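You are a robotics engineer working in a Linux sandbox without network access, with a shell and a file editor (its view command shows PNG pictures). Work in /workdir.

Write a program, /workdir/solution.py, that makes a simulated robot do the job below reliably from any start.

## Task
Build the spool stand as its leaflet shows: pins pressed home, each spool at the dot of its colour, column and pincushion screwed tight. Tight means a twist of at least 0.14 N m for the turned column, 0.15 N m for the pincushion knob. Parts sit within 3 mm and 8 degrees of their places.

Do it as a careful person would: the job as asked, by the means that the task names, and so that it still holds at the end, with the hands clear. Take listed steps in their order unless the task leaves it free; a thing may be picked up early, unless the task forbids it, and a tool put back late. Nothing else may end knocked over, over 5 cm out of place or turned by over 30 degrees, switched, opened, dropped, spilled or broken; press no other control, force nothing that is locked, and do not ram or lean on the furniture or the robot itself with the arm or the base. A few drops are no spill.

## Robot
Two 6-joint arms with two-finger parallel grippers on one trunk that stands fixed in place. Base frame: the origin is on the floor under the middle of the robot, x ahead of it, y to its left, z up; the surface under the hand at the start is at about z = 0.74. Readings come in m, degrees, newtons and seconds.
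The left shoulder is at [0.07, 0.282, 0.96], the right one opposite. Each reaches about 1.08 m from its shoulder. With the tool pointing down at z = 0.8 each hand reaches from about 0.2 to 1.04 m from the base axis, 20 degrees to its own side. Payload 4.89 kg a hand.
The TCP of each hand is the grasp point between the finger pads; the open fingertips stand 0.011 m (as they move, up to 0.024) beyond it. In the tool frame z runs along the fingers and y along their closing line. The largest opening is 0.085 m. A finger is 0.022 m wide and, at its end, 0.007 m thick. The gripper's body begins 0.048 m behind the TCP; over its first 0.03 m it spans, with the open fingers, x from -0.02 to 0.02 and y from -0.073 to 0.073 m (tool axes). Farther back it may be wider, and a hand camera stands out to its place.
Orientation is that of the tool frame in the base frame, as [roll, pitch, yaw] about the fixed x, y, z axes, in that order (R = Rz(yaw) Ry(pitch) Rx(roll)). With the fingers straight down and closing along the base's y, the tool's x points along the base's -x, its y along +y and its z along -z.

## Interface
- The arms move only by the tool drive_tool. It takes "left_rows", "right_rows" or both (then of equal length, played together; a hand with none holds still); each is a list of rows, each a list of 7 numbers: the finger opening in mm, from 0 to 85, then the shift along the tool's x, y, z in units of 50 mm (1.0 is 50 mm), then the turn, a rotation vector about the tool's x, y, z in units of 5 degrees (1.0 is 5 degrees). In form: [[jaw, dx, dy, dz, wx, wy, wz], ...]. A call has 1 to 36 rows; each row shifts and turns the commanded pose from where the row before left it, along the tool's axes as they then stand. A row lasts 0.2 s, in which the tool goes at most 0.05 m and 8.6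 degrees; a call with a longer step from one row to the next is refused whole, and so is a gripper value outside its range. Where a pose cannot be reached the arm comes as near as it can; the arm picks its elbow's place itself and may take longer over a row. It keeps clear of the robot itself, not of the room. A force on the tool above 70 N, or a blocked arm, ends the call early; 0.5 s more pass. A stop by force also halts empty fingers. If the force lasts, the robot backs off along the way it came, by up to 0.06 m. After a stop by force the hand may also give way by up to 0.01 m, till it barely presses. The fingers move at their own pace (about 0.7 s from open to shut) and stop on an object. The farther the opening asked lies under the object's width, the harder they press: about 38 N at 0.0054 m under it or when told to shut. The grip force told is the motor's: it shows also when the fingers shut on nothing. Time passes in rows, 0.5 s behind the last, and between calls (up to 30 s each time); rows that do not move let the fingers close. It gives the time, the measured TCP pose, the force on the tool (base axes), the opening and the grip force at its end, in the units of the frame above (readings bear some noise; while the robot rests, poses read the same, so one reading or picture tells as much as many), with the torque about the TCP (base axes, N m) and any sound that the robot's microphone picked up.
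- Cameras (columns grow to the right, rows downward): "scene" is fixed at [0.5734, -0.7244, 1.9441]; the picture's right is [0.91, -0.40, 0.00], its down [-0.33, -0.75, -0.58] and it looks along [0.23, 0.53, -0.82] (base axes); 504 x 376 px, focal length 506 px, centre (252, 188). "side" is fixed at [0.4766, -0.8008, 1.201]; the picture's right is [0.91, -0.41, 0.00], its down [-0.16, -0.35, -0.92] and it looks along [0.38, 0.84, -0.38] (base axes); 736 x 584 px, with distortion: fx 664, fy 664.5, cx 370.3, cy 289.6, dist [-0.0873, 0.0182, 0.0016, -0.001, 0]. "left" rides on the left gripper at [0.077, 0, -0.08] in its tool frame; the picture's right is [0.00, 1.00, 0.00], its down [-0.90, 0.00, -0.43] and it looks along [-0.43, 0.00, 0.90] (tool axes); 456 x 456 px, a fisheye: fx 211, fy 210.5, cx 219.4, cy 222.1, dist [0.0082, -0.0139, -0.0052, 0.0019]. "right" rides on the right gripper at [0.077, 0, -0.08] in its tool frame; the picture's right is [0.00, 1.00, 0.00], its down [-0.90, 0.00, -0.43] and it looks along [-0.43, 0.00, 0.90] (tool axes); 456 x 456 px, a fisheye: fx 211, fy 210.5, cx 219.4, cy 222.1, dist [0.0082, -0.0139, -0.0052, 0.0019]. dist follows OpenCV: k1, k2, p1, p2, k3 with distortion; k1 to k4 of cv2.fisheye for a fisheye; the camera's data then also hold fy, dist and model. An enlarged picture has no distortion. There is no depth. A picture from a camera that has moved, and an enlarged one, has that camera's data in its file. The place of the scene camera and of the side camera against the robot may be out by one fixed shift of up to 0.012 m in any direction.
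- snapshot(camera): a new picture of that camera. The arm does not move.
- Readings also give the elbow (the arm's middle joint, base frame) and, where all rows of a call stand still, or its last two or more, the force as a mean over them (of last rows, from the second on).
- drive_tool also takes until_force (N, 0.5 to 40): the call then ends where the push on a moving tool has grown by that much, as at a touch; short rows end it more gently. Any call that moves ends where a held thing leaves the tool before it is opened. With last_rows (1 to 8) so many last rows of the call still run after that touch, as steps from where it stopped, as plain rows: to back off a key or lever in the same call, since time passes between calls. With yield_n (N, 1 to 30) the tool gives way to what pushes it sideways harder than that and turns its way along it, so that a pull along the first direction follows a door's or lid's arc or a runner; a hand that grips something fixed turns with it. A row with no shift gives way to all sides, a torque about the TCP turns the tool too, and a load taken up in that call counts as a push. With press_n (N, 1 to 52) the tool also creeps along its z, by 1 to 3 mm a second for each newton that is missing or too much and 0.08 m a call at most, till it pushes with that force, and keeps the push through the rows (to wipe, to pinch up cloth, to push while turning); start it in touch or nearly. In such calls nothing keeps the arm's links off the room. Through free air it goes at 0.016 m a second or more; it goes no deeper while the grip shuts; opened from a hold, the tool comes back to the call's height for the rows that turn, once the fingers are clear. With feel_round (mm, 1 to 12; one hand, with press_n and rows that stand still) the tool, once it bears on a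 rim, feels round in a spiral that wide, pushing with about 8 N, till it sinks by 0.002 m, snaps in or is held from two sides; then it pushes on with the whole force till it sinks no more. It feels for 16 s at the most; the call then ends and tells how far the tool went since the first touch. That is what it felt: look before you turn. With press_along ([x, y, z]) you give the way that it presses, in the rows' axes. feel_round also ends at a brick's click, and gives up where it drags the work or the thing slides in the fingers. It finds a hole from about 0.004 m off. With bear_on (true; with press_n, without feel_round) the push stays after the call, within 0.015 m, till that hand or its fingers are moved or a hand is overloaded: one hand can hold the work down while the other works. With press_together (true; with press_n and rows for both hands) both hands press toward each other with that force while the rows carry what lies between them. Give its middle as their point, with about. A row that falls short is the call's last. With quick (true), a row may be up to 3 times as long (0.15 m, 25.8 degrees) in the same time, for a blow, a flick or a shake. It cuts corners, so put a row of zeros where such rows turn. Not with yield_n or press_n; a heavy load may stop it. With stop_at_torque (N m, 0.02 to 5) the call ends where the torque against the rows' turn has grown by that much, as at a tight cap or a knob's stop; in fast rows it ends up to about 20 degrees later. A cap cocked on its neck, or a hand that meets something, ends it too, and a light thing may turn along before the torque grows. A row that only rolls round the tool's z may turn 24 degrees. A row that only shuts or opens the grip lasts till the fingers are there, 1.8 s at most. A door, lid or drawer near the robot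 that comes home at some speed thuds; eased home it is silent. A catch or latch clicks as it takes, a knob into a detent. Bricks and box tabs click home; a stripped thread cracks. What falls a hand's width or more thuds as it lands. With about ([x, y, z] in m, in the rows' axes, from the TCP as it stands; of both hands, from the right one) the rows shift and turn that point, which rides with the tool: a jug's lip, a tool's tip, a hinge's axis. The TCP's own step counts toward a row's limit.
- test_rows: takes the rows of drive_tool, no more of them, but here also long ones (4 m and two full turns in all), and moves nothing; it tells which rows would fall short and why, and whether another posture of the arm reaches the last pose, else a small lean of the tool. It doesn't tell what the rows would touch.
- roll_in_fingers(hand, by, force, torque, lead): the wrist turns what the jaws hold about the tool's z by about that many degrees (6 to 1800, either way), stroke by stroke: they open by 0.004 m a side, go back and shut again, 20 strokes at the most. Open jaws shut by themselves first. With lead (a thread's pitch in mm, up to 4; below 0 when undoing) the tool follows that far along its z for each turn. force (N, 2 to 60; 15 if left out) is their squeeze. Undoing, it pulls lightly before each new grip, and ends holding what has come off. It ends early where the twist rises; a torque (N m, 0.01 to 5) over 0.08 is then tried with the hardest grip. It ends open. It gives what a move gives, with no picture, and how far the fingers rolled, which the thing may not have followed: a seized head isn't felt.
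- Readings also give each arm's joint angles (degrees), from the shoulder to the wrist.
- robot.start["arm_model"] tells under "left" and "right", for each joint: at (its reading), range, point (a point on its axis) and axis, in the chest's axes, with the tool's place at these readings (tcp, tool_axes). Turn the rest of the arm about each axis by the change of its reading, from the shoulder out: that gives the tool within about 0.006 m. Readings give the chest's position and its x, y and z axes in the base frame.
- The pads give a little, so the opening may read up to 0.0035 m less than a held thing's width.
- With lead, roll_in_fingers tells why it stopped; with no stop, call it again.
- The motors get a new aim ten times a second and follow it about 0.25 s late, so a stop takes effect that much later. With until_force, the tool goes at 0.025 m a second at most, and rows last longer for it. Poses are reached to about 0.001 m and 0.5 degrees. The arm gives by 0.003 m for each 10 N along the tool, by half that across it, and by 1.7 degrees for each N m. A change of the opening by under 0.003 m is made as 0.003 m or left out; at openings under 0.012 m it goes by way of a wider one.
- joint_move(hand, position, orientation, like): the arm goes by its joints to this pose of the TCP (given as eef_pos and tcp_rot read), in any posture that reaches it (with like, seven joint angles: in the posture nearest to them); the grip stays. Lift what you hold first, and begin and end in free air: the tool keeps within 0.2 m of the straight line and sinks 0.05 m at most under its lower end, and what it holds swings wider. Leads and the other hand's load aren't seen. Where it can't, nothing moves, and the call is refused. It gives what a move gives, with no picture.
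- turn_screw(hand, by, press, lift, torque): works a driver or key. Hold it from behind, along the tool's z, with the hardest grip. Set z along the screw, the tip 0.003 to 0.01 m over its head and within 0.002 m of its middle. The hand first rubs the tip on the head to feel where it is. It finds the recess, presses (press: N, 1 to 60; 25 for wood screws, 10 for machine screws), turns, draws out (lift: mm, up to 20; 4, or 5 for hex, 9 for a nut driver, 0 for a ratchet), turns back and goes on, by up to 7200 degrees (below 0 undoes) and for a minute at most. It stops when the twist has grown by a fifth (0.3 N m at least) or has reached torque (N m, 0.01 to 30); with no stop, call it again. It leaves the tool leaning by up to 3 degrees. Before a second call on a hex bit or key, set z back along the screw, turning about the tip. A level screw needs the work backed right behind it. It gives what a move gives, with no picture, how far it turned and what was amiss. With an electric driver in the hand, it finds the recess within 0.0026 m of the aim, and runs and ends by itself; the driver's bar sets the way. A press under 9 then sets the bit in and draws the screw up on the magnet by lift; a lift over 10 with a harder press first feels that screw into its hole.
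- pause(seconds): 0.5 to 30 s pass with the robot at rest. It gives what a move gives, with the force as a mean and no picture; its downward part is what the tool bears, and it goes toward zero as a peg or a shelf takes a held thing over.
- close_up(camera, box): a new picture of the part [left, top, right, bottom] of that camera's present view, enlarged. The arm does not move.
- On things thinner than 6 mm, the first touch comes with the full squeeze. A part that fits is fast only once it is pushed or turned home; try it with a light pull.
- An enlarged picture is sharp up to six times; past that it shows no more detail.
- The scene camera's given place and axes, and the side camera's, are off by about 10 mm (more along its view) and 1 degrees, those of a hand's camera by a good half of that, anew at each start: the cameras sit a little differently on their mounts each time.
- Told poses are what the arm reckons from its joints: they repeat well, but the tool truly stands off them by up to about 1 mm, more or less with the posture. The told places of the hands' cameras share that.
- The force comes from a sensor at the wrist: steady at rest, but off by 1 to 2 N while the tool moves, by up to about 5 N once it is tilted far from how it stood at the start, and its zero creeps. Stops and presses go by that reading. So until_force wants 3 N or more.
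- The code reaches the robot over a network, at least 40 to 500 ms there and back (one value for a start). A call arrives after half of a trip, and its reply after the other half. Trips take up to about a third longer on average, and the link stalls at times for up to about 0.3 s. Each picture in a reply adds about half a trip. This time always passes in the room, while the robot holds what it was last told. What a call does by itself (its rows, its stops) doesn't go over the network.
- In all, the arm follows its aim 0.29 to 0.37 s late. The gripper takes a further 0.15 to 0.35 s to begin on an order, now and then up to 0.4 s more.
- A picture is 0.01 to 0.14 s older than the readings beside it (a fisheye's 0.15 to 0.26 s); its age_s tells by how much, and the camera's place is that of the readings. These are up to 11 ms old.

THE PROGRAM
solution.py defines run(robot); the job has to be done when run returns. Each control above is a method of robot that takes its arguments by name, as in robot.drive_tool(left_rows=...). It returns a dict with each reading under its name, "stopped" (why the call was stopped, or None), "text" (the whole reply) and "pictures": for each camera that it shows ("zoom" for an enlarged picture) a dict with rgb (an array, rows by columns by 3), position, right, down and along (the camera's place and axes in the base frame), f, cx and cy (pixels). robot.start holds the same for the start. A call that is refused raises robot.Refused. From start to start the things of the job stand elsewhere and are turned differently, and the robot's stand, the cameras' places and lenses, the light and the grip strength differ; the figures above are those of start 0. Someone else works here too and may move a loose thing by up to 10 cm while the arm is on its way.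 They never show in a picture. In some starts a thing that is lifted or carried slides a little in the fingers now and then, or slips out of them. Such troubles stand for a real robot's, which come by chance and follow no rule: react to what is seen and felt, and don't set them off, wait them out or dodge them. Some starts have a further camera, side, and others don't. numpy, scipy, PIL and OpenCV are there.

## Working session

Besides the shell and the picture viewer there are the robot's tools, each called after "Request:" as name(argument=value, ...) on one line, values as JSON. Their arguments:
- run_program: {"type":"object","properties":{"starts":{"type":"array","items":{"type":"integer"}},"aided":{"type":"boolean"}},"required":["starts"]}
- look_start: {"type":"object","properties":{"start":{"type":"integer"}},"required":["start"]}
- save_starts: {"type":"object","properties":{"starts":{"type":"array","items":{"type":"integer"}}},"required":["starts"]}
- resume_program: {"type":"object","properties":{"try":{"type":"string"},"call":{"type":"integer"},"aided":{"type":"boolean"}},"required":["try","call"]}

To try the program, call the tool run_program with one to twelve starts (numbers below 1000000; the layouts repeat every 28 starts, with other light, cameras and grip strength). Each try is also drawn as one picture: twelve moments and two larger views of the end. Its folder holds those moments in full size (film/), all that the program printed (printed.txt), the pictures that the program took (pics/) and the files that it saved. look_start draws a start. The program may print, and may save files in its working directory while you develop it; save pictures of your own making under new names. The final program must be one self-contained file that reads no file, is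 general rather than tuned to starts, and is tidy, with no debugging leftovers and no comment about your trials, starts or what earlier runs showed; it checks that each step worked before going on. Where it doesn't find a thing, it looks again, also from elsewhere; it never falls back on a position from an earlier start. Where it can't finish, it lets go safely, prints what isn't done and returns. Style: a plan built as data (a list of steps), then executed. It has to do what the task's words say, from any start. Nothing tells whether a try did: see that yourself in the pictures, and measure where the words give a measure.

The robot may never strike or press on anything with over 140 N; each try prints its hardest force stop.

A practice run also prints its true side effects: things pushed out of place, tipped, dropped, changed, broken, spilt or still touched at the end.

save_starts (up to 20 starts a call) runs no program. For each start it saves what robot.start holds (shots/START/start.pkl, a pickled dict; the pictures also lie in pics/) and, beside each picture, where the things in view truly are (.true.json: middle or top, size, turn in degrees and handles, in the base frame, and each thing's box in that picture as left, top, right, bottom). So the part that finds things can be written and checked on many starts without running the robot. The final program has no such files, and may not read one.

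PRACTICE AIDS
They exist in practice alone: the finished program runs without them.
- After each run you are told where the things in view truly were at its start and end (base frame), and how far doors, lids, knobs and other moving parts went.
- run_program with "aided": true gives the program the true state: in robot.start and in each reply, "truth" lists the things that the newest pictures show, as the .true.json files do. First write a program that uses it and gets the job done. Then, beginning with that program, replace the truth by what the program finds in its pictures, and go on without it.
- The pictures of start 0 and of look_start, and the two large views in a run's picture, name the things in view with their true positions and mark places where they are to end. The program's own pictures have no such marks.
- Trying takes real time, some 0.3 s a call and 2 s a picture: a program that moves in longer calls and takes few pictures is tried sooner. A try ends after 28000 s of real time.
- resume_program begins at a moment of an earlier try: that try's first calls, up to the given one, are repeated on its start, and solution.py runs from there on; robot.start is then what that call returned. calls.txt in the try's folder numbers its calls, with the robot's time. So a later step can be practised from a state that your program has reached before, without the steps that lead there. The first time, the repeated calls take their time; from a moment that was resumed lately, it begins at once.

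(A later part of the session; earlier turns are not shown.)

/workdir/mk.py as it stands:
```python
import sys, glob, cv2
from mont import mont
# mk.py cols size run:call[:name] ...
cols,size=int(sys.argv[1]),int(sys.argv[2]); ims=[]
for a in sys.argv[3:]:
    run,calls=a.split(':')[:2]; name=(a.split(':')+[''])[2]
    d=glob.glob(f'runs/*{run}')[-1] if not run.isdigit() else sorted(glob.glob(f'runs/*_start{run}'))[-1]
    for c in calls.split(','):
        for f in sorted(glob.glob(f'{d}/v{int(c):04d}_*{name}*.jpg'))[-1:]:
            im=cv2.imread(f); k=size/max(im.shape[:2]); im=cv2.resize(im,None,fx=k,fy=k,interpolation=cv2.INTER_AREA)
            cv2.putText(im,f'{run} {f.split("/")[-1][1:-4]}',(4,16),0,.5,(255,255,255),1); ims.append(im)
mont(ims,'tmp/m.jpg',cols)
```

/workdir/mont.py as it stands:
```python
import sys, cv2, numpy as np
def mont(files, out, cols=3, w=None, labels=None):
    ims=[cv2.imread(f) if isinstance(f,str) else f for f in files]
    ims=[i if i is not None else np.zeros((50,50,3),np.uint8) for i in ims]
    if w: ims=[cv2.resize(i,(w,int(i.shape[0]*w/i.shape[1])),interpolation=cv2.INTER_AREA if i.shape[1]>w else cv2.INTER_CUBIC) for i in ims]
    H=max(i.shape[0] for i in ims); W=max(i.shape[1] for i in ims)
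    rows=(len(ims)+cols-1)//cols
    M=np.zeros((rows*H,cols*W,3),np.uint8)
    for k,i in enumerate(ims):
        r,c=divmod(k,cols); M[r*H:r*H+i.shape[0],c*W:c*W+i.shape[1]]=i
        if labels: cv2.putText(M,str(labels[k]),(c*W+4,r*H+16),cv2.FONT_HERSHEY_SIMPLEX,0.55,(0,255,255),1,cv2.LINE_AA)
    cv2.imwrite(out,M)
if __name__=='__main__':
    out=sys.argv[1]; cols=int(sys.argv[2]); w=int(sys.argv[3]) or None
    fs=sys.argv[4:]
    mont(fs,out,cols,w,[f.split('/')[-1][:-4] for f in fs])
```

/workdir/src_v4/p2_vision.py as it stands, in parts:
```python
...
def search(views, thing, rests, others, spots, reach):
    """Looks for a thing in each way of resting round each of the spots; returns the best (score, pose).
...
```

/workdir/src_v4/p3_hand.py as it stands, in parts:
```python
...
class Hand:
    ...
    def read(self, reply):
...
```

View /workdir/tmp/m.jpg

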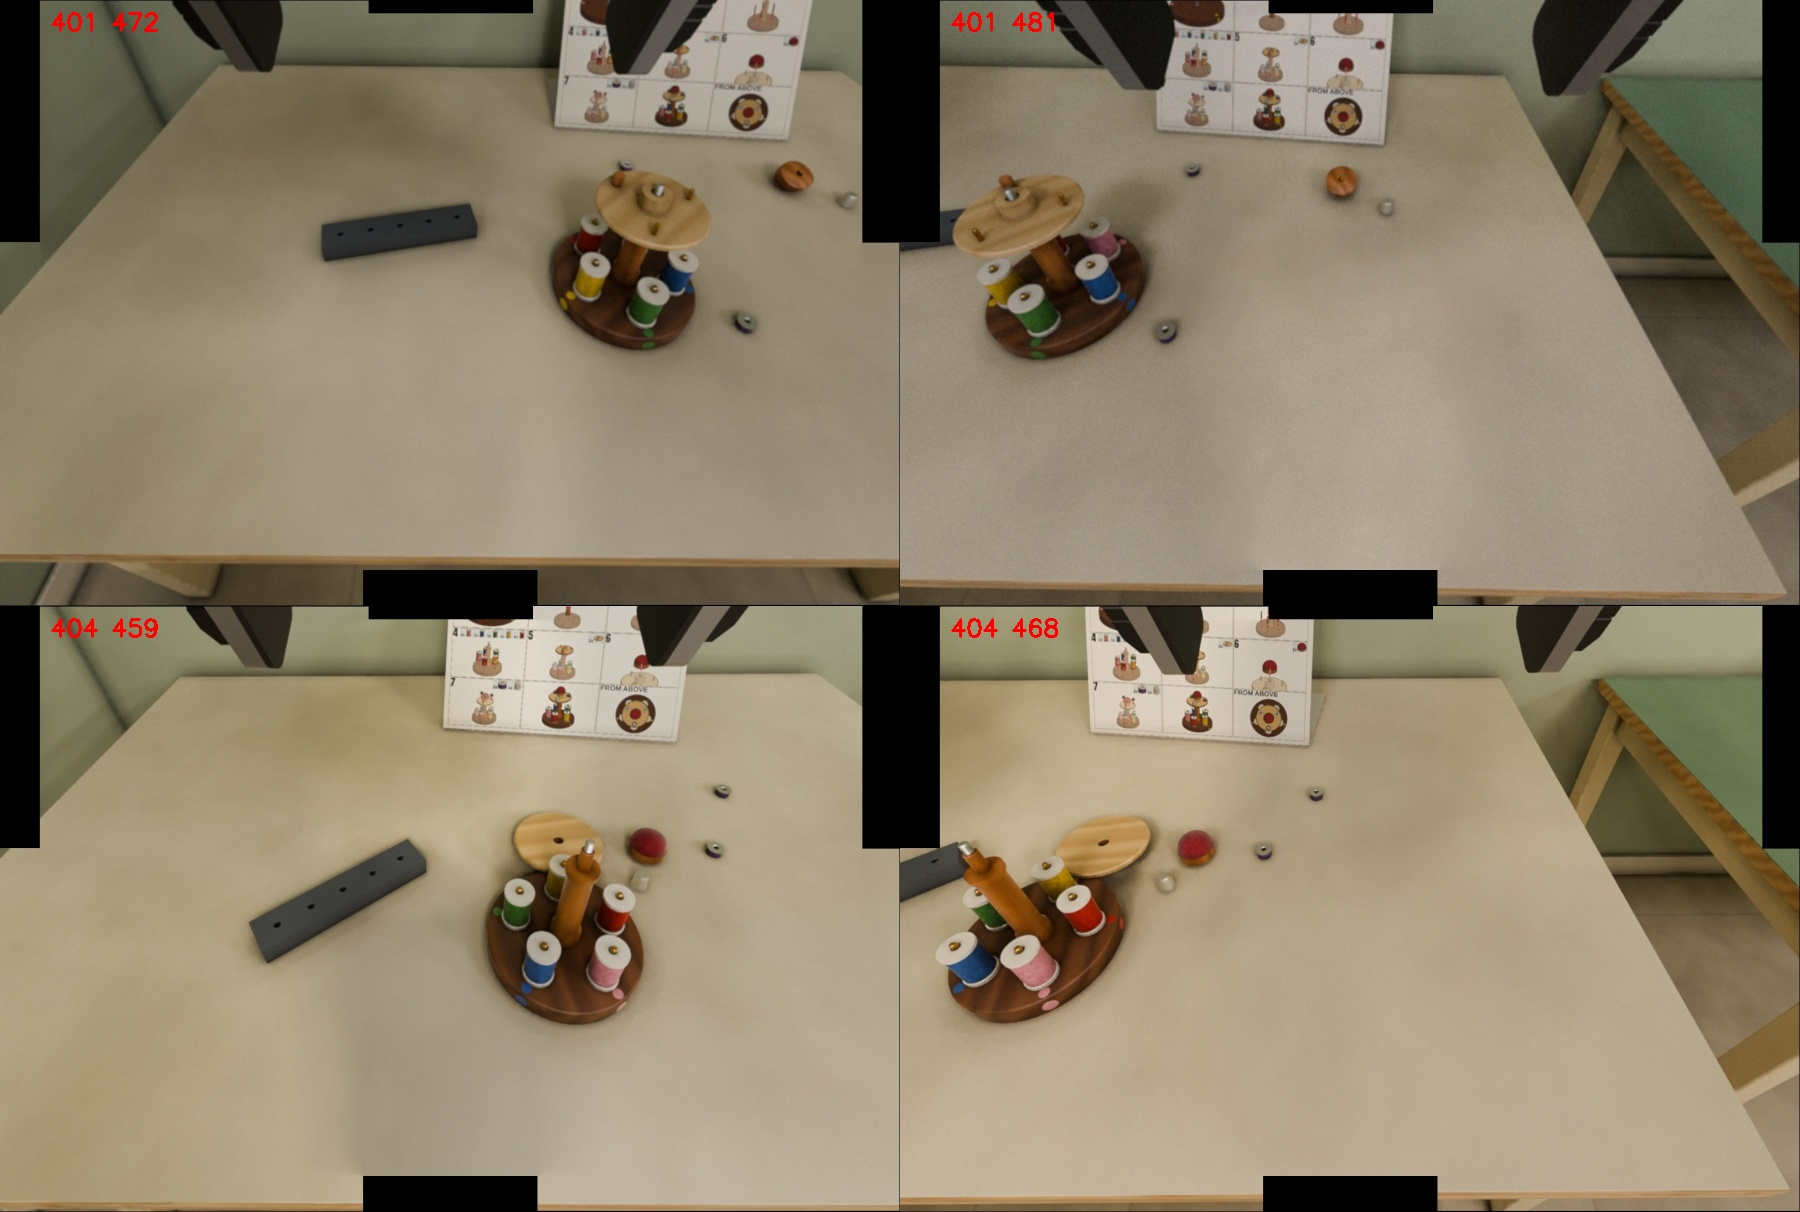

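View /workdir/tmp/m2.jpg

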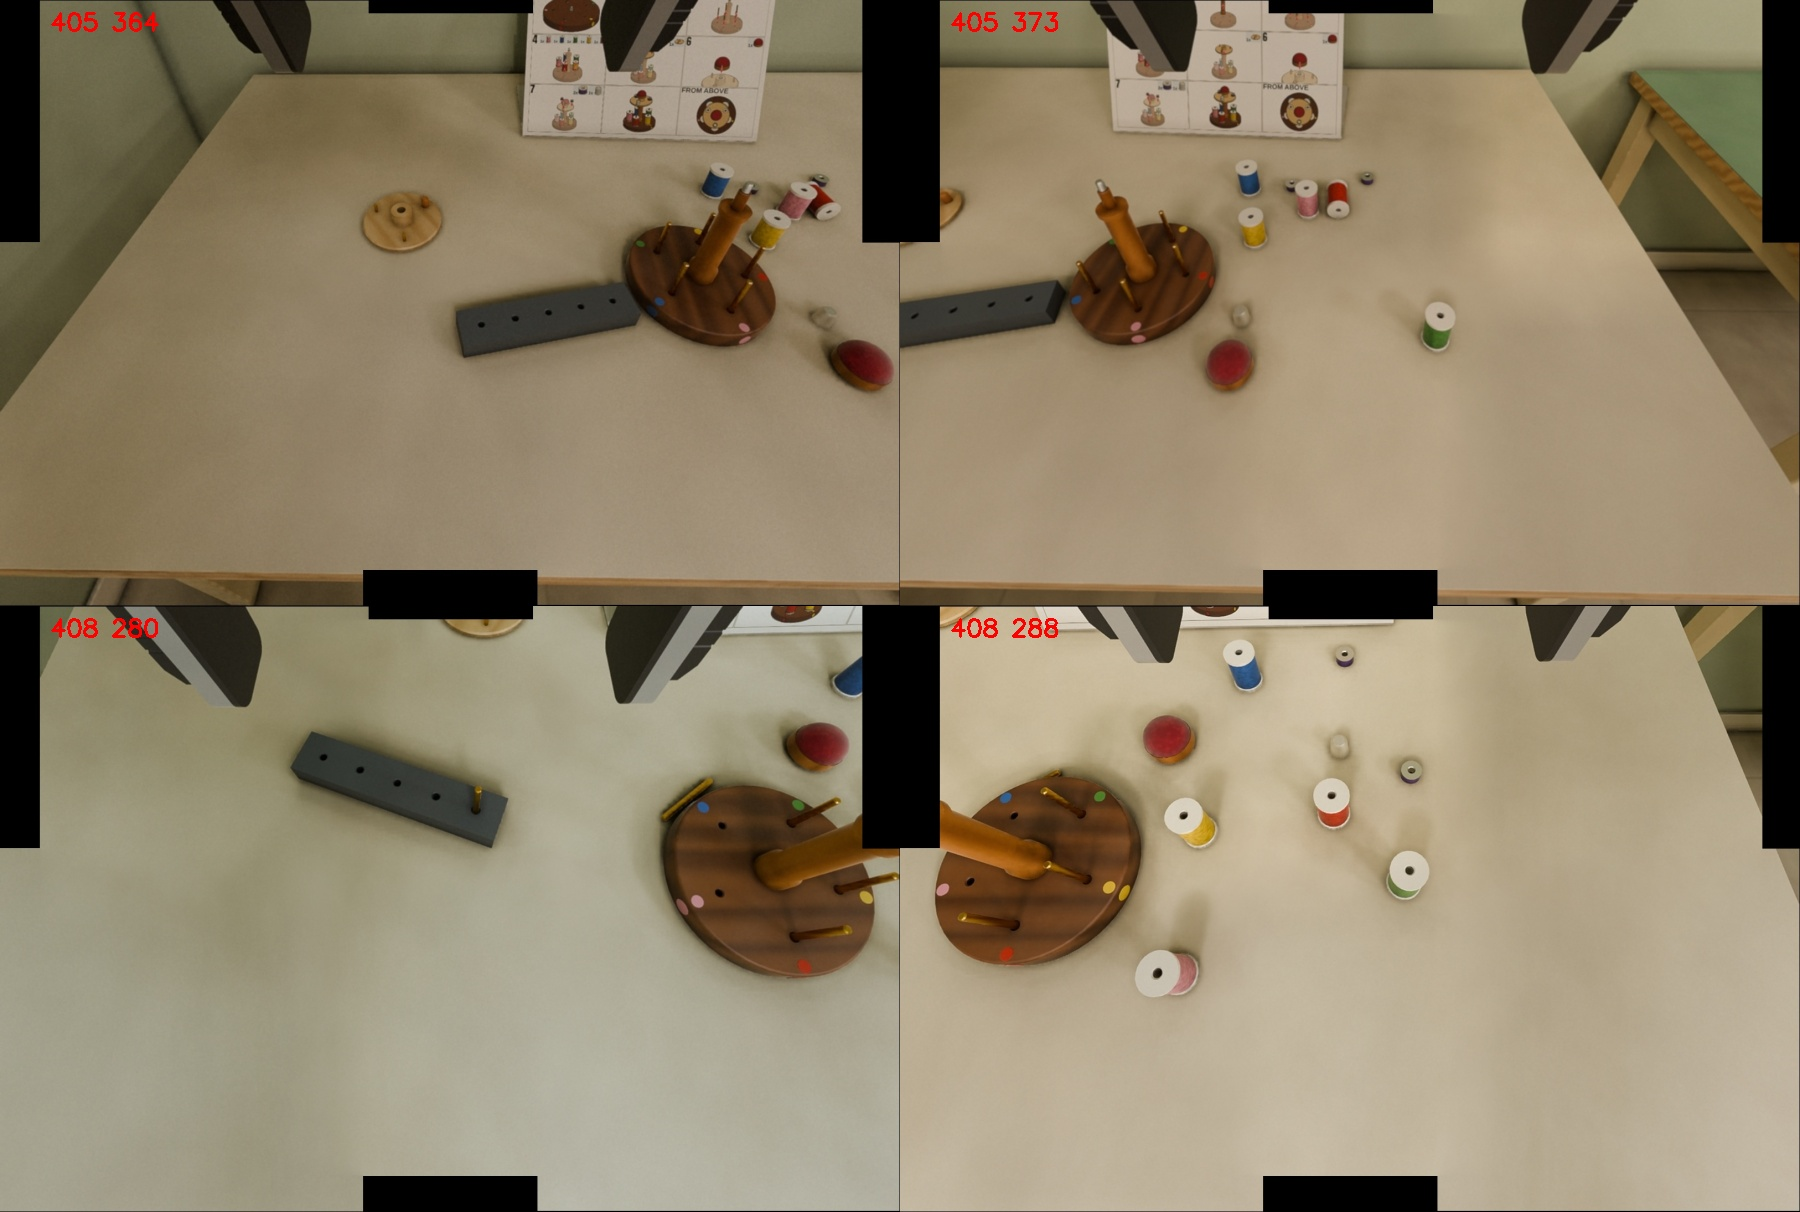

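```bash
cd /workdir && python mk.py 3 600 401:32,34,36,40,66,68 && grep -h "calibrated" runs/01[23]_start*/log.txt | cut -c1-90 | awk '{$1="";$2="";print}' | head -50; cat replay.py dev.py | head -80
```

```text
  calibrated left [-6.2 2.4 1. ] [ 2.7 -4.3 0.3] -0.08 [810.8 176.7 740. ]
  calibrated right [-2.4 3.4 6. ] [-1.7 0.3 0.9] -0.15 [810.9 177.7 740. ]
  calibrated left [-3. -1.4 -0.7] [-6.4 -6.8 3.7] 0.08 [850. 29.3 740. ]
  calibrated right [ 4.1 2.3 -0.5] [-0.5 1.7 1.6] 0.09 [850.4 30. 740. ]
  calibrated left [ 2.5 0.7 -5.6] [-3.2 -8. 0.5] 0.7 [796.1 52.2 740. ]
  calibrated right [-1.7 -3.8 0.2] [ 0.2 -4.3 3.9] 0.4 [796.1 52. 740. ]
  calibrated left [-3.1 -1.6 -2.7] [-3.6 -1.3 0.7] 0.36 [877.2 49.2 740. ]
  calibrated right [ 0.6 0.3 -2.3] [-0.6 -0.5 -2.5] 0.24 [877.7 49. 740. ]
  calibrated left [-1.1 8.1 -8.8] [ 0.8 -1.5 -1.8] 0.39 [716.6 1.1 740. ]
  calibrated right [-2.5 -3.3 2.3] [ 2.5 -0. -1.9] 0.5 [716.4 -0.1 740. ]
  calibrated left [-7.8 -3.8 -4.7] [-2.5 -4.2 0.3] 0.04 [736.4 -5.2 740. ]
  calibrated right [0.8 6.2 2.2] [-1.7 -3.3 -1.2] 0.26 [736.7 -5.8 740. ]
  calibrated left [-2.4 -4.4 9.4] [ 0.4 4.6 -1.6] -0.35 [874.9 22.5 740. ]
  calibrated right [ 3.3 -6.2 8.4] [-5.7 2.3 -0.2] -0.09 [874.5 22.6 740. ]
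  calibrated left [-1.2 -0.6 2.1] [1.3 1.7 1.1] 0.37 [758.7 45.3 740. ]
  calibrated right [ 3.4 3.2 -12.6] [-0.5 -4.6 -5.3] 0.78 [758.6 45.8 740. ]
  calibrated left [ 1.2 -5. 0.4] [-3.4 -2.3 1.1] -0.28 [893.2 122.8 740. ]
  calibrated right [-2.8 -1.5 2.4] [ 0.7 -3.6 -3.4] -0.39 [893.1 123.1 740. ]
  calibrated left [-2.5 4.4 0.3] [-4.5 -1.3 -2.2] 0.07 [840.1 -62.4 740. ]
  calibrated right [-1.8 2.1 1.5] [-4.7 5.4 -2. ] -0.06 [840.5 -62.4 740. ]
  calibrated left [ 1.1 -1.1 -7. ] [ 2.4 -0.3 -2. ] -0.12 [761.8 17.7 740. ]
  calibrated right [-3.3 -1.4 -3.1] [ 3.5 -0.3 -2.3] 0.69 [761.7 17.3 740. ]
  calibrated left [-1. -0.4 16.6] [-3.1 4.7 -2.6] 0.21 [ 863.2 -130.4 740. ]
  calibrated right [-6.1 9.5 -2.9] [-0.1 2.2 -0.3] 1.01 [ 862.4 -129.7 740. ]
  calibrated left [-4.5 -3.9 2.7] [-1.9 -2.8 -0.4] 0.36 [629.5 60.9 740. ]
  calibrated right [-13.8 -1.6 -6.7] [-3.6 2.8 -1.6] 0.02 [628.4 60.6 740. ]
  calibrated left [-1.8 -0.4 2.1] [-1.1 0.8 -2.9] 0.1 [738.8 88.7 740. ]
  calibrated right [ 0.9 6.6 14.3] [-5. -0.6 -6.3] 0.27 [738.1 87.6 740. ]
  calibrated left [-5.9 -9.3 2.1] [ 2.1 -6.4 -2.2] -0.07 [746.3 -9.8 740. ]
  calibrated right [ 1.2 -3.4 7.7] [3.5 2.4 0. ] 0.12 [746.1 -10.2 740. ]
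  calibrated left [-2.8 -0.8 -0.6] [-1.4 -0.4 0.5] 0.08 [885.6 61.3 740. ]
  calibrated right [-2.6 3.5 8.4] [ 3. 0. -0.1] -0.11 [885.9 61.3 740. ]
  calibrated left [ 4.8 -2.2 10.3] [-2.7 1. -0.9] -0.07 [874.7 128.7 740. ]
  calibrated right [ 3.7 -2.6 -1.6] [-1.4 -0.4 1.3] -0.69 [874.9 129. 740. ]
  calibrated left [ -0.8 -4.1 -11.5] [-2.8 9.2 0.7] 0.26 [861.9 6.6 740. ]
  calibrated right [ 3. -0.8 2.2] [ 2. 2.4 -0.1] 0.06 [862. 6.4 740. ]
  calibrated left [-1.5 0.5 -9.1] [-1.9 0.5 -0.8] 0.47 [753.7 47.5 740. ]
  calibrated right [8.4 0.6 1.2] [-2.4 5.1 -1.8] 0.91 [753.1 46.9 740. ]
  calibrated left [ 3.6 -2.7 -10. ] [ 1.6 -3.4 -1.5] 0.09 [740.3 99.9 740. ]
  calibrated right [-1.1 0.4 3.4] [-3.5 -1.5 1.4] -0.5 [739.8 100. 740. ]
  calibrated left [-4.3 8. 9.7] [-1.9 1.7 3.4] -0.29 [850. 39.7 740. ]
  calibrated right [ 0. -3.8 8.6] [2.4 4.2 1.5] 0.15 [849.7 40.1 740. ]
  calibrated left [ 3.2 1.8 -8.9] [ 0. 2.2 -0.4] -0.23 [772.2 9.5 740. ]
  calibrated right [ 7.3 -1.9 6.6] [-0.9 -2.1 1.3] -0.18 [772.5 10.3 740. ]
  calibrated left [-3.2 4.4 0.7] [1.5 7.3 1.6] 0.2 [700.9 60.5 740. ]
  calibrated right [-1.3 2.2 3.8] [-3.7 2.5 -1.6] -0.57 [700.7 60.2 740. ]
  calibrated left [ 0.7 -1.4 -2.7] [-2.7 -2. 0.2] -0.09 [661.6 163.3 740. ]
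  calibrated right [ 4.8 9.8 10.5] [ 1.7 -2.3 3.5] -0.18 [662.3 162.5 740. ]
"""Offline access to a run's pictures."""
import re, json, glob, types, numpy as np, cv2, math, functools
def calib(S, run):
    out={}
    for line in open(f'runs/{run}/log.txt'):
        m=re.search(r'calibrated (\w+) \[(.*?)\] \[(.*?)\] (\S+)',line)
        if m:
            t=np.array(m[2].split(),float)/1000; w=np.array(m[3].split(),float)/10*S.DEG
            out[m[1]]=(S.shift(*t)@S.turn(*w), float(m[4])/1000)
    return out
@functools.cache
def files(run):
    calls=[int(l.split()[0]) for l in open(f'runs/{run}/calls.txt') if 'close_up' in l]
    fs=sorted(glob.glob(f'runs/{run}/pics/*zoom.json'),key=lambda f:int(f.split('/')[-1].split('_')[0]))
    return dict(zip(calls,fs))
def load(f):
    d=json.load(open(f)); d['rgb']=cv2.imread(f[:-5]+'.png')[:,:,::-1].copy(); return d
TILT=math.atan2(0.4316,0.9021)
def nominal(S):
    return S.frame(np.column_stack([[0,1,0],[-math.cos(TILT),0,-math.sin(TILT)],[-math.sin(TILT),0,math.cos(TILT)]]),[0.077,0,-0.0797])
def view(S, run, call, name, gap=0.085, cal=None):
    d=load(files(run)[call])
    lens,h=(cal or calib(S,run))[name]
    hand=types.SimpleNamespace(name=name,height_error=h,lens_error=lens,gap=gap,pose=S.raised(S.camera_pose(d)@S.inverse(nominal(S)),h),table_colour=np.array([170.,160,135]),mount=nominal(S))
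    return S.View(d,hand)

def pano(S, run, last, name, cal=None, gap=0.085):
    """The panorama whose last tile is this call."""
    tiles=[load(files(run)[c]) for c in range(last-5,last+1)]
    v0=view(S,run,last,name,gap,cal); v=S.View(S.stitched(tiles),v0.hand)
    v.hand.table_colour=v.median(S.grid(np.arange(0.58,1,0.015),np.arange(-0.4,0.4,0.025),[0.74]))
    return v
def devmodule():
    import os, sys
    src=''.join(open(f'/workdir/src/{p}.py').read() for p in ('p1_geometry','p2_vision','p3_hand','p4_bench','p5_job'))
    m=types.ModuleType('S'); sys.modules['S']=m; exec(compile(src,'all.py','exec'),m.__dict__); open('/workdir/all.py','w').write(src)
    d=open('/workdir/src/devlog.py').read(); exec(d[d.index('def _restore'):d.index("_wrap(Builder, 'attempt'")],m.__dict__)
    return m
def state(S, run, call):
    import pickle
    return S._restore(None, pickle.load(open(f'runs/{run}/s{call:04d}.pkl','rb')))
def draw(S, v, bodies, screens=(), k=2, gain=1.3, colour=(255,255,0), im=None):
    if im is None: im=cv2.resize(np.clip(v.rgb*gain,0,255).astype(np.uint8)[:,:,::-1],None,fx=k,fy=k,interpolation=cv2.INTER_CUBIC)
    p,_=v.outline(bodies,[*screens,*v.fingers])
    for x,y in np.round((v.project(p)+.5)*k-.5).astype(int):
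        if 0<=x<im.shape[1] and 0<=y<im.shape[0]: im[y:y+2,x:x+2]=colour
    return im
import pickle, glob, sys, time, types, json, importlib, os
import numpy as np, cv2, math
from mont import mont
np.set_printoptions(precision=4, suppress=True, linewidth=170)
def module(parts=('p1_geometry','p2_vision','p3_hand','p4_bench','p5_job')):
    src=''.join(open(f'src/{p}.py').read() for p in parts)
    m=types.ModuleType('S'); sys.modules['S']=m; exec(compile(src,'all.py','exec'),m.__dict__); open('all.py','w').write(src); return m
def surveys(S):
    for f in sorted(glob.glob('runs/*/survey.pkl')):
        out,truth,mounts=pickle.load(open(f,'rb'))
        hands={n:types.SimpleNamespace(name=n,height_error=0.0,lens_error=np.eye(4)) for n in('left','right')}
        tiles={'left':[],'right':[]}
        for name,tool,gap,told,f_,centre,rgb in out:
            h=hands[name]; h.pose=tool; h.gap=gap; h.mount=S.inverse(tool)@told
            tiles[name].append((h,dict(rgb=rgb,f=f_,cx=centre[0]+.5,cy=centre[1]+.5,position=told[:3,3],right=told[:3,0],down=told[:3,1],along=told[:3,2])))
        s=int(f.split('/')[1].split('start')[1])
        yield s,tiles
```

View /workdir/tmp/m.jpg

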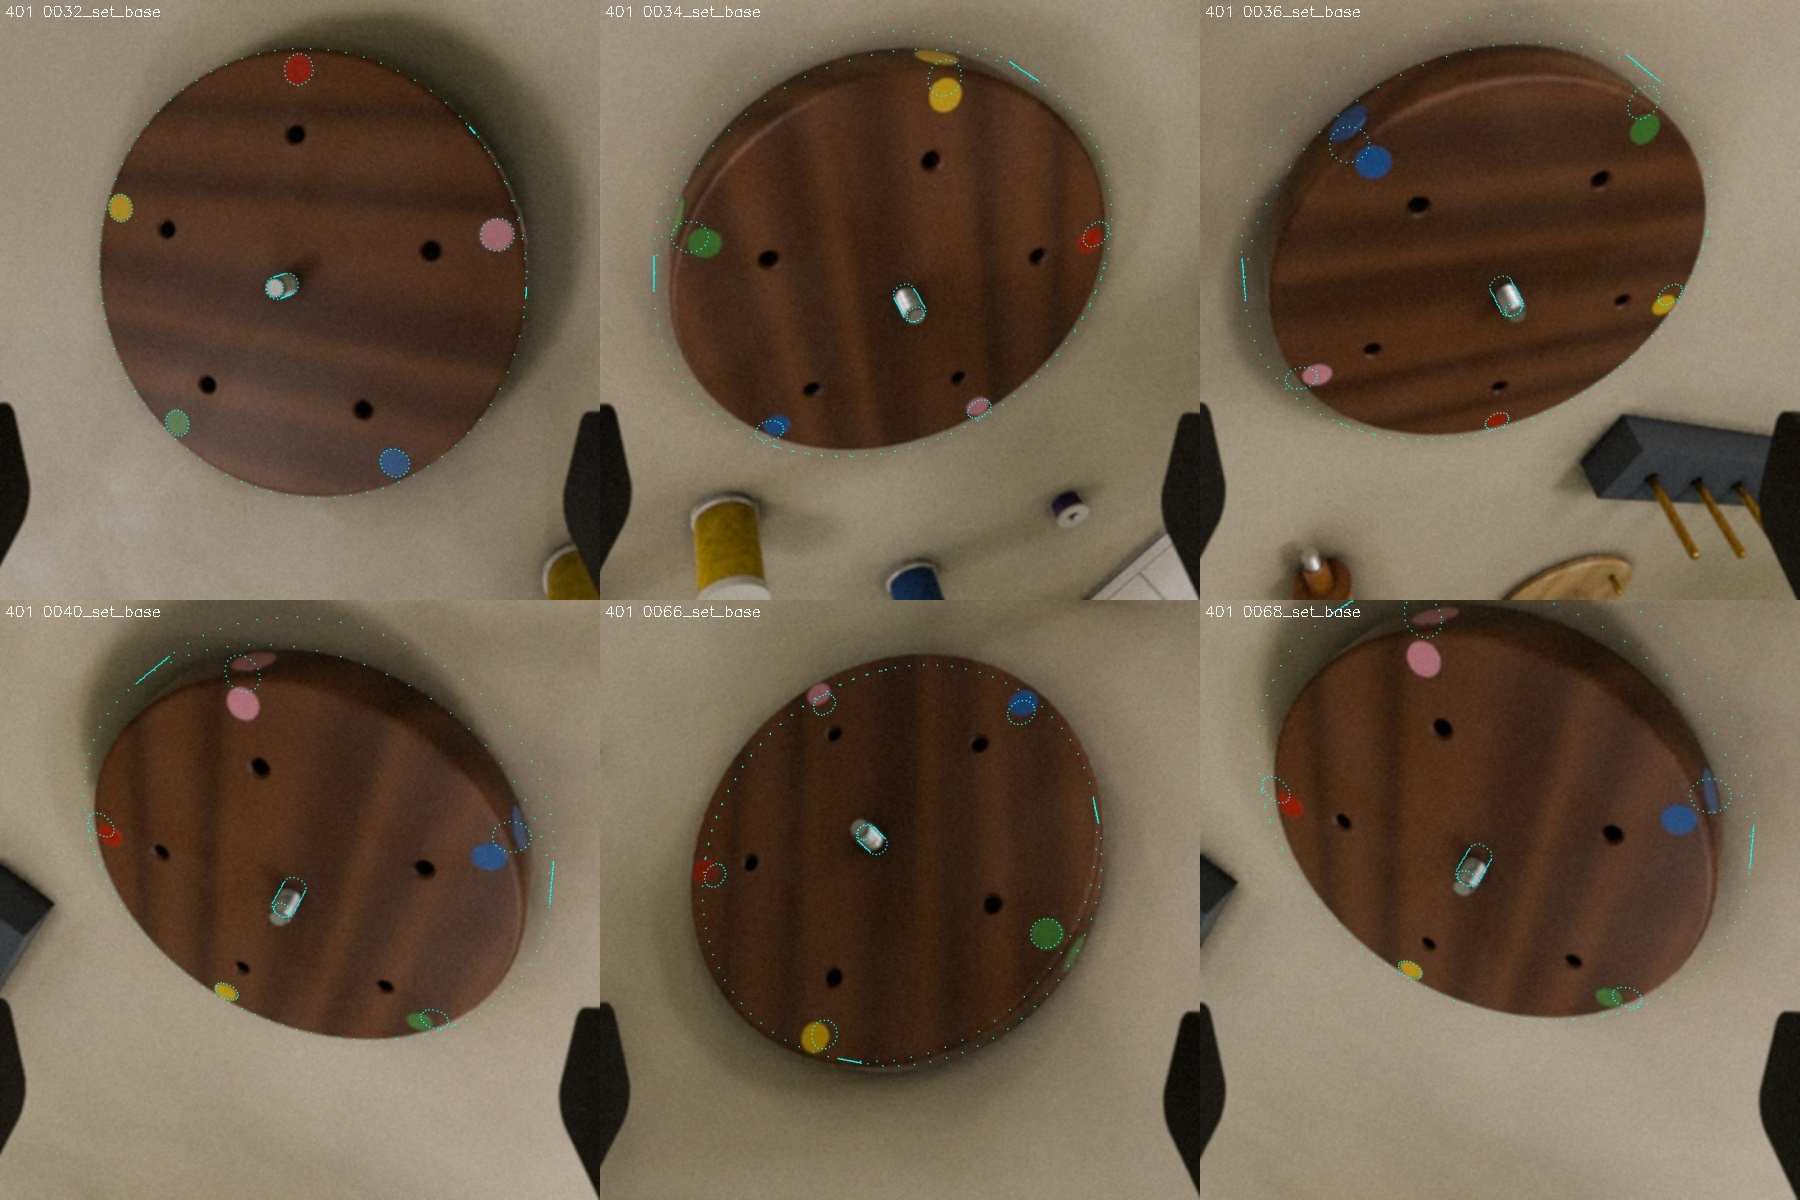

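```bash
cd /workdir && python - <<'E'
import glob,re
for d in sorted(glob.glob('runs/01[23]_start*')):
    L=open(d+'/log.txt').read().split('\n'); step=None; yaw=[]; base=None; tz=[]; rolls=[]
    for l in L:
        m=re.search(r'STEP (.*)',l)
        if m: step=m[1]
        m=re.search(r'fit base .*yaw (\S+) est (\S+)',l)
        if m: base=float(m[1])
        m=re.search(r'fit deck share.*yaw (\S+) est (\S+)',l)
        if m and step in('deck','knob'): yaw.append(round((float(m[1])-base+180)%360-180))
        m=re.search(r"n8 \{'press_n'.*roll (\S+).*Tz (\S+)",l)
        if m and step=='knob': tz.append(float(m[2]))
    print(d[5:],yaw,tz)
E
grep -h "settle" runs/01[23]_start*/log.txt | grep -v "settle base" | grep "tilt [89]" | awk '{print $4,$5,$6,$7}' | sort | uniq | tr '\n' ';'
```

```text
012_start300 [3, 3, 3, 3, 2, 2, 2, 2, 2, -2] [0.01, 0.07, 0.09, 0.11, 0.14, 0.15, 0.17, 0.11, 0.13, 0.17]
012_start301 [2, 2, 2, 3, 2, 2, 2, 2, 2, -2] [-0.02, 0.06, 0.09, 0.11, 0.14, 0.18, 0.17]
012_start302 [2, 2, 2, 2, 3, 3, 3, 3, 3, 2] [0.01, 0.09, 0.11, 0.13, 0.17, 0.19, 0.24]
012_start303 [3, 3, 3, 3, 3, 3, 3, 2, 2, 2] [-0.03, 0.1, 0.13, 0.14, 0.21, 0.23]
012_start304 [3, 3, 2, 2, 2, 2, 2, 2, 2, -2] [0.02, 0.09, 0.1, 0.13, 0.15, 0.18, 0.18, 0.26, 0.35]
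012_start305 [2, 2, 2, 2, 2, 2, 2, 2, 2, 0] [0.03, 0.05, 0.07, 0.09, 0.11, 0.16, 0.21, 0.2]
012_start306 [3, 3, 3, 3, 3, 3, 3, 3, 3, 3] [0.01, 0.06, 0.08, 0.13, 0.14, 0.17, 0.25]
012_start307 [3, 3, 3, 3, 3, 2, 2, 2, 2, -4] [0.04, 0.07, 0.07, 0.07, 0.11, 0.15, 0.16, 0.16, 0.19, 0.22]
012_start308 [3, 3, 3, 3, 3, 3, 3, 3, 3, -1] [0.0, 0.05, 0.06, 0.07, 0.13, 0.14, 0.16]
012_start309 [] []
012_start310 [2, 2, 2, 2, 2, 2, 1, 1, 1, 1] [-0.01, 0.07, 0.12, 0.11, 0.16, 0.19]
012_start311 [] []
013_start400 [2, 2, 2, 2, 2, 2, 2, 2, 2, -2] [0.04, 0.07, 0.1, 0.1, 0.15, 0.17, 0.2]
013_start401 [3, 2, 2, 2, 2, 2, 2] []
013_start402 [2, 2, 2, 2, 2, 2, 2, 2, 2, 0] [0.03, 0.06, 0.09, 0.12, 0.14, 0.15, 0.18, 0.22]
013_start403 [3, 3, 3, 3, 3, 3, 3, 3, 3, 2] [0.06, 0.1, 0.11, 0.13, 0.16, 0.2, 0.25, 0.3]
013_start404 [] []
013_start405 [] []
013_start406 [3, 3, 3, 3, 2, 2, 2, 2, 2, 2] [0.03, 0.06, 0.07, 0.08, 0.14, 0.2, 0.26]
013_start407 [2, 2, 2, 2, 2, 2, 2, 2, 2, -3] [-0.03, 0.08, 0.09, 0.12, 0.14, 0.15, 0.18, 0.21]
013_start408 [] []
013_start409 [2, 2, 2, 2, 2, 2, 2, 2, 2, 0] [0.03, 0.08, 0.11, 0.15, 0.18, 0.2, 0.26]
013_start410 [3, 3, 3, 3, 3, 3, 3, 3, 2, -5] [-0.01, 0.07, 0.08, 0.11, 0.15, 0.16, 0.15, 0.16, 0.2, 0.28]
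013_start411 [2, 2, 3, 3, 3, 3, 3, 3, 3, -3] [-0.01, 0.07, 0.07, 0.09, 0.13, 0.16, 0.17, 0.19, 0.25]
column score 0.16 moved;column score 0.18 moved;column score 0.38 moved;column score 0.41 moved;column score 0.42 moved;column score 0.43 moved;column score 0.44 moved;column score 0.45 moved;column score 0.48 moved;column score 0.49 moved;column score 0.50 moved;column score 0.51 moved;column score 0.52 moved;column score 0.53 moved;column score 0.54 moved;column score 0.56 moved;column score 0.57 moved;column score 0.58 moved;column score 0.59 moved;column score 0.60 moved;column score 0.61 moved;column score 0.62 moved;column score 0.63 moved;column score 0.64 moved;column score 0.70 moved;column score 0.71 moved;green spool score 0.55;green spool score 0.57;pin 3 score 0.52;pin 3 score 0.62;pin 5 score 0.52;pink spool score 0.55;pink spool score 0.64;red spool score 0.53;red spool score 0.65;thimble score 0.06 moved;thimble score 0.27 moved;thimble score 0.34 moved;
```

```bash
cd /workdir && W=175 ./lg 013_start403 150 200 | grep -v "recognise [^c]" | head -40;  W=175 ./lg 013_start408 98 128 | grep -v "recognise [^c]" | head -30; W=175 ./lg 013_start409 380 410 | grep -v "recognise [^d]" | head -20
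```

```text
[150 341s] l n1 [ 619.6 -173.1 817.5] roll 43.2 F [-0.2 0.3 -2.3] Tz 0.15 gap 45.6 
[151 343s] take column left slant 0 for screw [740.3 -1.4 764.2]
[153 349s] settle column score 0.63 moved [ 1.1 -0.8 -0.4] at [ 611.1 -180.8 815.6] truth-est [-0.1 -0.2 0.4]
[154 350s] l n3 [ 611.7 -180.5 921.4] roll 1.4 F [-0.2 0.9 -0.8] Tz 0.01 gap 45.6 
[155 352s] l n3 [ 611.7 -180.5 921.6] roll 1.4 F [-0.3 1. -0.8] Tz 0.02 gap 45.6 
[156 355s] l n14 {until_force: 5} [ 611.6 -180.5 861.3] roll 1.4 F [-0.2 0.9 -0.8] Tz -0.01 gap 45.6 
[157 357s] l n1 [ 611.6 -180.5 861.5] roll 1.4 F [-0.3 1. -0.6] Tz -0.01 gap 31.3 
[158 358s] l n5 [ 611.4 -180.7 891.5] roll 1.4 F [-0.5 0.9 -0.9] Tz -0.01 gap 11.6 STOP5 the held thing left the tool; the commanded pose is now the measured one {stopped in r
[158 358s] TROUBLE the column slipped out of the fingers
[158 358s] PREPARE
[159 360s] l n1 [ 611.3 -180.7 891.5] roll 1.4 F [-0.4 0.8 -1.2] Tz 0.0 gap 32.0 
[161 367s] l n1 [ 488.7 284.3 1180.4] roll 0.5 F [-0.2 1.3 -2. ] Tz -0.1 gap 85.3 
[175 373s] recognise column 0.71 [ 611.5 -182.4 815.5] tipped 0 truth-est [-1.5 0.4 0.5]
[175 373s] STEP column
[175 373s] take column right slant 0 for screw [742.2 -2.3 764.5]
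[177 389s] settle column score 0.63 moved [-1.5 -0.1 -0.2] at [ 610. -182.5 815.3] truth-est [0. 0.5 0.7]
[178 390s] r n3 [ 610.4 -182.2 921.4] roll -4.5 F [-0.2 0.3 0. ] Tz 0.0 gap 45.9 
[179 391s] r n3 [ 610.4 -182.2 921.5] roll -4.5 F [-0.2 0.2 -0. ] Tz 0.0 gap 45.9 
[180 395s] r n14 {until_force: 5} [ 609.7 -182.4 861.5] roll -4.5 F [-0.3 0.5 0.2] Tz 0.01 gap 45.9 
[181 397s] r n1 [ 609.7 -182.5 861.7] roll -4.5 F [-0.3 0.5 0.5] Tz 0.02 gap 31.6 
[182 398s] r n5 [ 609.7 -182.5 891.8] roll -4.5 F [-0. -0.1 -0.8] Tz -0.01 gap 31.6 
[184 402s] fit column in hand share 0.78 moved [ 0.1 0.2 -0. ] turned [-0.1 -0.2 -0. ] at [741.7 -2.1 888.3] truth-est [0.3 0.1 0.7]
[185 402s] fit base share 1.00 moved [-1.5 1.3 -0.3] turned [ 0. 0. -0.] at [740.7 -1. 752.3] truth-est [-0.7 0. -0.8] yaw 66.0 est -24.2
[186 406s] r n4 [741.2 -1.1 919.6] roll 1.1 F [ 0.2 0.4 -0.1] Tz 0.01 gap 31.6 
[187 408s] r n3 [741.2 -1.1 919.7] roll 1.1 F [ 0.2 0.4 -0. ] Tz 0.01 gap 31.6 
[188 410s] r n15 {until_force: 4} [740.6 -1.3 889.6] roll 1.2 F [-1.7 0.2 0.4] Tz 0.0 gap 31.6 STOP12 force
[188 410s] left 2.9
[189 412s] r n7 {press_n: 6.98} [740.6 -1.2 889.5] roll 1.2 F [-2.9 -0.4 5.8] Tz -0.02 gap 31.6 
[189 412s] left 2.8
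[190 415s] r n8 {press_n: 9.98} [740.7 -1.2 889.4] roll 1.1 F [-4.4 -0.5 9.1] Tz 0.0 gap 31.6 
[191 422s] r n21 {press_n: 9.98, stop_at_torque: 0.08} [741.3 -1.2 889. ] roll 152.9 F [-0.6 1.2 9.3] Tz 0.04 gap 31.6 
[192 423s] r n3 [741.3 -1.1 889. ] roll 152.9 F [-0.5 0.3 2.9] Tz 0.02 gap 31.6 
[193 424s] r n3 [741.2 -1.1 889. ] roll 152.9 F [1.1 1.7 1. ] Tz 0.03 gap 31.6 
[193 424s] left 2.3
[194 426s] r n1 [741.2 -1.1 889. ] roll 152.9 F [0.2 0.3 0.7] Tz 0.02 gap 45.2 
[195 426s] fit base share 1.00 moved [ 0.3 -0.5 -0.3] turned [ 0. 0. -0.1] at [741.1 -1.5 752. ] truth-est [-0.1 0.5 -0.5] yaw 66.0 est -24.2
[197 432s] r n3 [740.5 -1.5 888.6] roll -159.8 F [-0.4 -1.4 0.8] Tz 0.0 gap 45.2 
[198 433s] r n1 [740.5 -1.1 888.6] roll -159.8 F [-0.3 -0.3 0.8] Tz -0.01 gap 31.6 
[199 447s] r n36 {press_n: 10.85, stop_at_torque: 0.08} [741.5 -1.5 887.7] roll 112.2 F [-1.4 3.5 11.2] Tz 0.04 gap 31.6 
[200 449s] r n5 {press_n: 10.85, stop_at_torque: 0.08} [741.3 -1.4 887.5] roll 152.0 F [ 0. 1.4 11.4] Tz 0.04 gap 31.6 
[98 272s] take column left slant 0 for screw [740.4 0.6 763.8]
[100 278s] settle column score 0.59 moved [ 0. -0.2 -0.3] at [610. 149.8 815.7] truth-est [-0. 0.2 0.3]
[101 280s] l n3 [610. 149.6 932.7] roll 2.4 F [-0.7 -0.6 1. ] Tz -0.01 gap 45.6 
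[102 284s] l n17 {until_force: 5} [610.1 149.6 862. ] roll 2.4 F [-0.6 -0.5 0.9] Tz 0.01 gap 45.6 
[103 286s] l n1 [610. 149.7 862.2] roll 2.4 F [-0.5 -0.2 1.6] Tz 0.0 gap 31.6 
[104 288s] l n5 [609.9 149.7 892. ] roll 2.4 F [-0.6 -0.1 0.1] Tz -0.02 gap 31.6 
[105 290s] l n14 [686.5 80.7 907.1] roll 5.2 F [-1. -0.5 1. ] Tz 0.0 gap 0.0 STOP6 the held thing left the tool; the commanded pose is now the measured one {stopped in row 6 (
[105 290s] TROUBLE the column slipped out of the fingers
[105 290s] PREPARE
[106 292s] l n1 [686.3 80.5 907.1] roll 5.2 F [-1.3 0.3 0.8] Tz -0.01 gap 20.0 
[108 298s] l n1 [ 468.6 240.5 1181.1] roll 7.5 F [-0. -1.6 1.4] Tz 0.07 gap 84.8 
[122 306s] recognise column 0.70 [642.6 127.9 815.7] tipped 0 truth-est [-0.6 -0.9 0.3]
[122 306s] STEP column
[122 306s] take column right slant 0 for screw [741.1 1.2 764.5]
[124 327s] settle column score 0.60 moved [-1.5 -0.2 -0.3] at [641.2 127.6 815.4] truth-est [ 0.8 -0.6 0.6]
[125 329s] r n3 [642.5 127.7 931.1] roll 3.5 F [-0.1 0.6 0.8] Tz 0.0 gap 45.2 
[126 334s] r n17 {until_force: 5} [641.6 127.2 860.8] roll 3.5 F [0.2 0.6 1.1] Tz 0.0 gap 45.2 
[127 336s] r n1 [641.7 127.2 861. ] roll 3.5 F [0.2 0.6 1.3] Tz -0.01 gap 31.2 
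[128 337s] r n5 [641.1 127.3 891. ] roll 3.5 F [-0.3 0.5 -0.3] Tz -0.02 gap 31.2 
[380 852s] settle deck score 0.68 moved [-0.1 0.4 -0.1] at [880.3 327.1 752.8] truth-est [-0.3 -0.1 0.2] yaw -95.0 est 174.9
[381 855s] l n3 [880.6 327.3 835.9] roll 7.1 F [-0.2 -0.4 0.8] Tz 0.0 gap 44.0 
[382 856s] l n3 [880.6 327.2 836.1] roll 7.1 F [-0.4 -0.6 0.7] Tz -0.01 gap 44.0 
[383 860s] l n14 {until_force: 5} [880.7 327. 776.5] roll 7.1 F [-0.5 -0.2 0.7] Tz 0.0 gap 44.0 
[384 862s] l n1 [880.7 327. 776.6] roll 7.1 F [-0.7 -0.2 0.8] Tz 0.0 gap 29.6 
[385 863s] l n5 [880.6 327. 806.3] roll 7.1 F [-0.5 -0.5 0.2] Tz -0.01 gap 0.0 STOP5 the held thing left the tool; the commanded pose is now the measured one {stopped in row 5
[385 863s] TROUBLE the deck slipped out of the fingers
[385 863s] PREPARE
[386 865s] l n1 [880.6 327. 806.3] roll 7.1 F [-0.4 -0.6 0. ] Tz -0.01 gap 20.0 
[388 872s] l n1 [ 467.9 240.3 1180. ] roll 7.5 F [-0.4 0.1 0.7] Tz -0.01 gap 85.2 
[397 880s] r n1 [ 468.7 -239.2 1181.2] roll 7.5 F [-1.1 -1.7 -1.1] Tz 0.16 gap 85.2 
[403 880s] fit base share 0.87 moved [-0.9 -0.2 0.1] turned [0. 0. 1.2] at [740.7 -0.7 751.9] truth-est [ 0.3 -0.3 -0.4] yaw 158.0 est 67.5
[403 880s] recognise deck 0.68 [879.7 326.2 752.9] tipped 0 truth-est [-0.7 0.8 0.1] yaw -91.0 est 178.5
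[403 880s] STEP deck
[403 880s] take deck left slant 0 for rest [740.7 -0.7 879.9]
[406 902s] settle deck score 0.67 moved [ 0. 0.7 -0.2] at [879.7 326.9 752.7] truth-est [-0.7 0.1 0.3] yaw -91.0 est 178.5
[407 904s] l n3 [879.8 325.9 846.5] roll 10.8 F [-0.3 -0.5 1. ] Tz 0.01 gap 44.0 
[408 908s] l n17 {until_force: 5} [880.2 326.2 775.7] roll 10.8 F [-0.6 -0.3 0.8] Tz 0.01 gap 44.0 
[409 910s] l n1 [880.2 326.2 775.9] roll 10.8 F [-0.7 -0.2 1. ] Tz 0.0 gap 29.6 
[410 912s] l n5 [880.1 326.1 805.9] roll 10.8 F [ 0.2 -0.6 0.1] Tz -0.01 gap 29.6 
```

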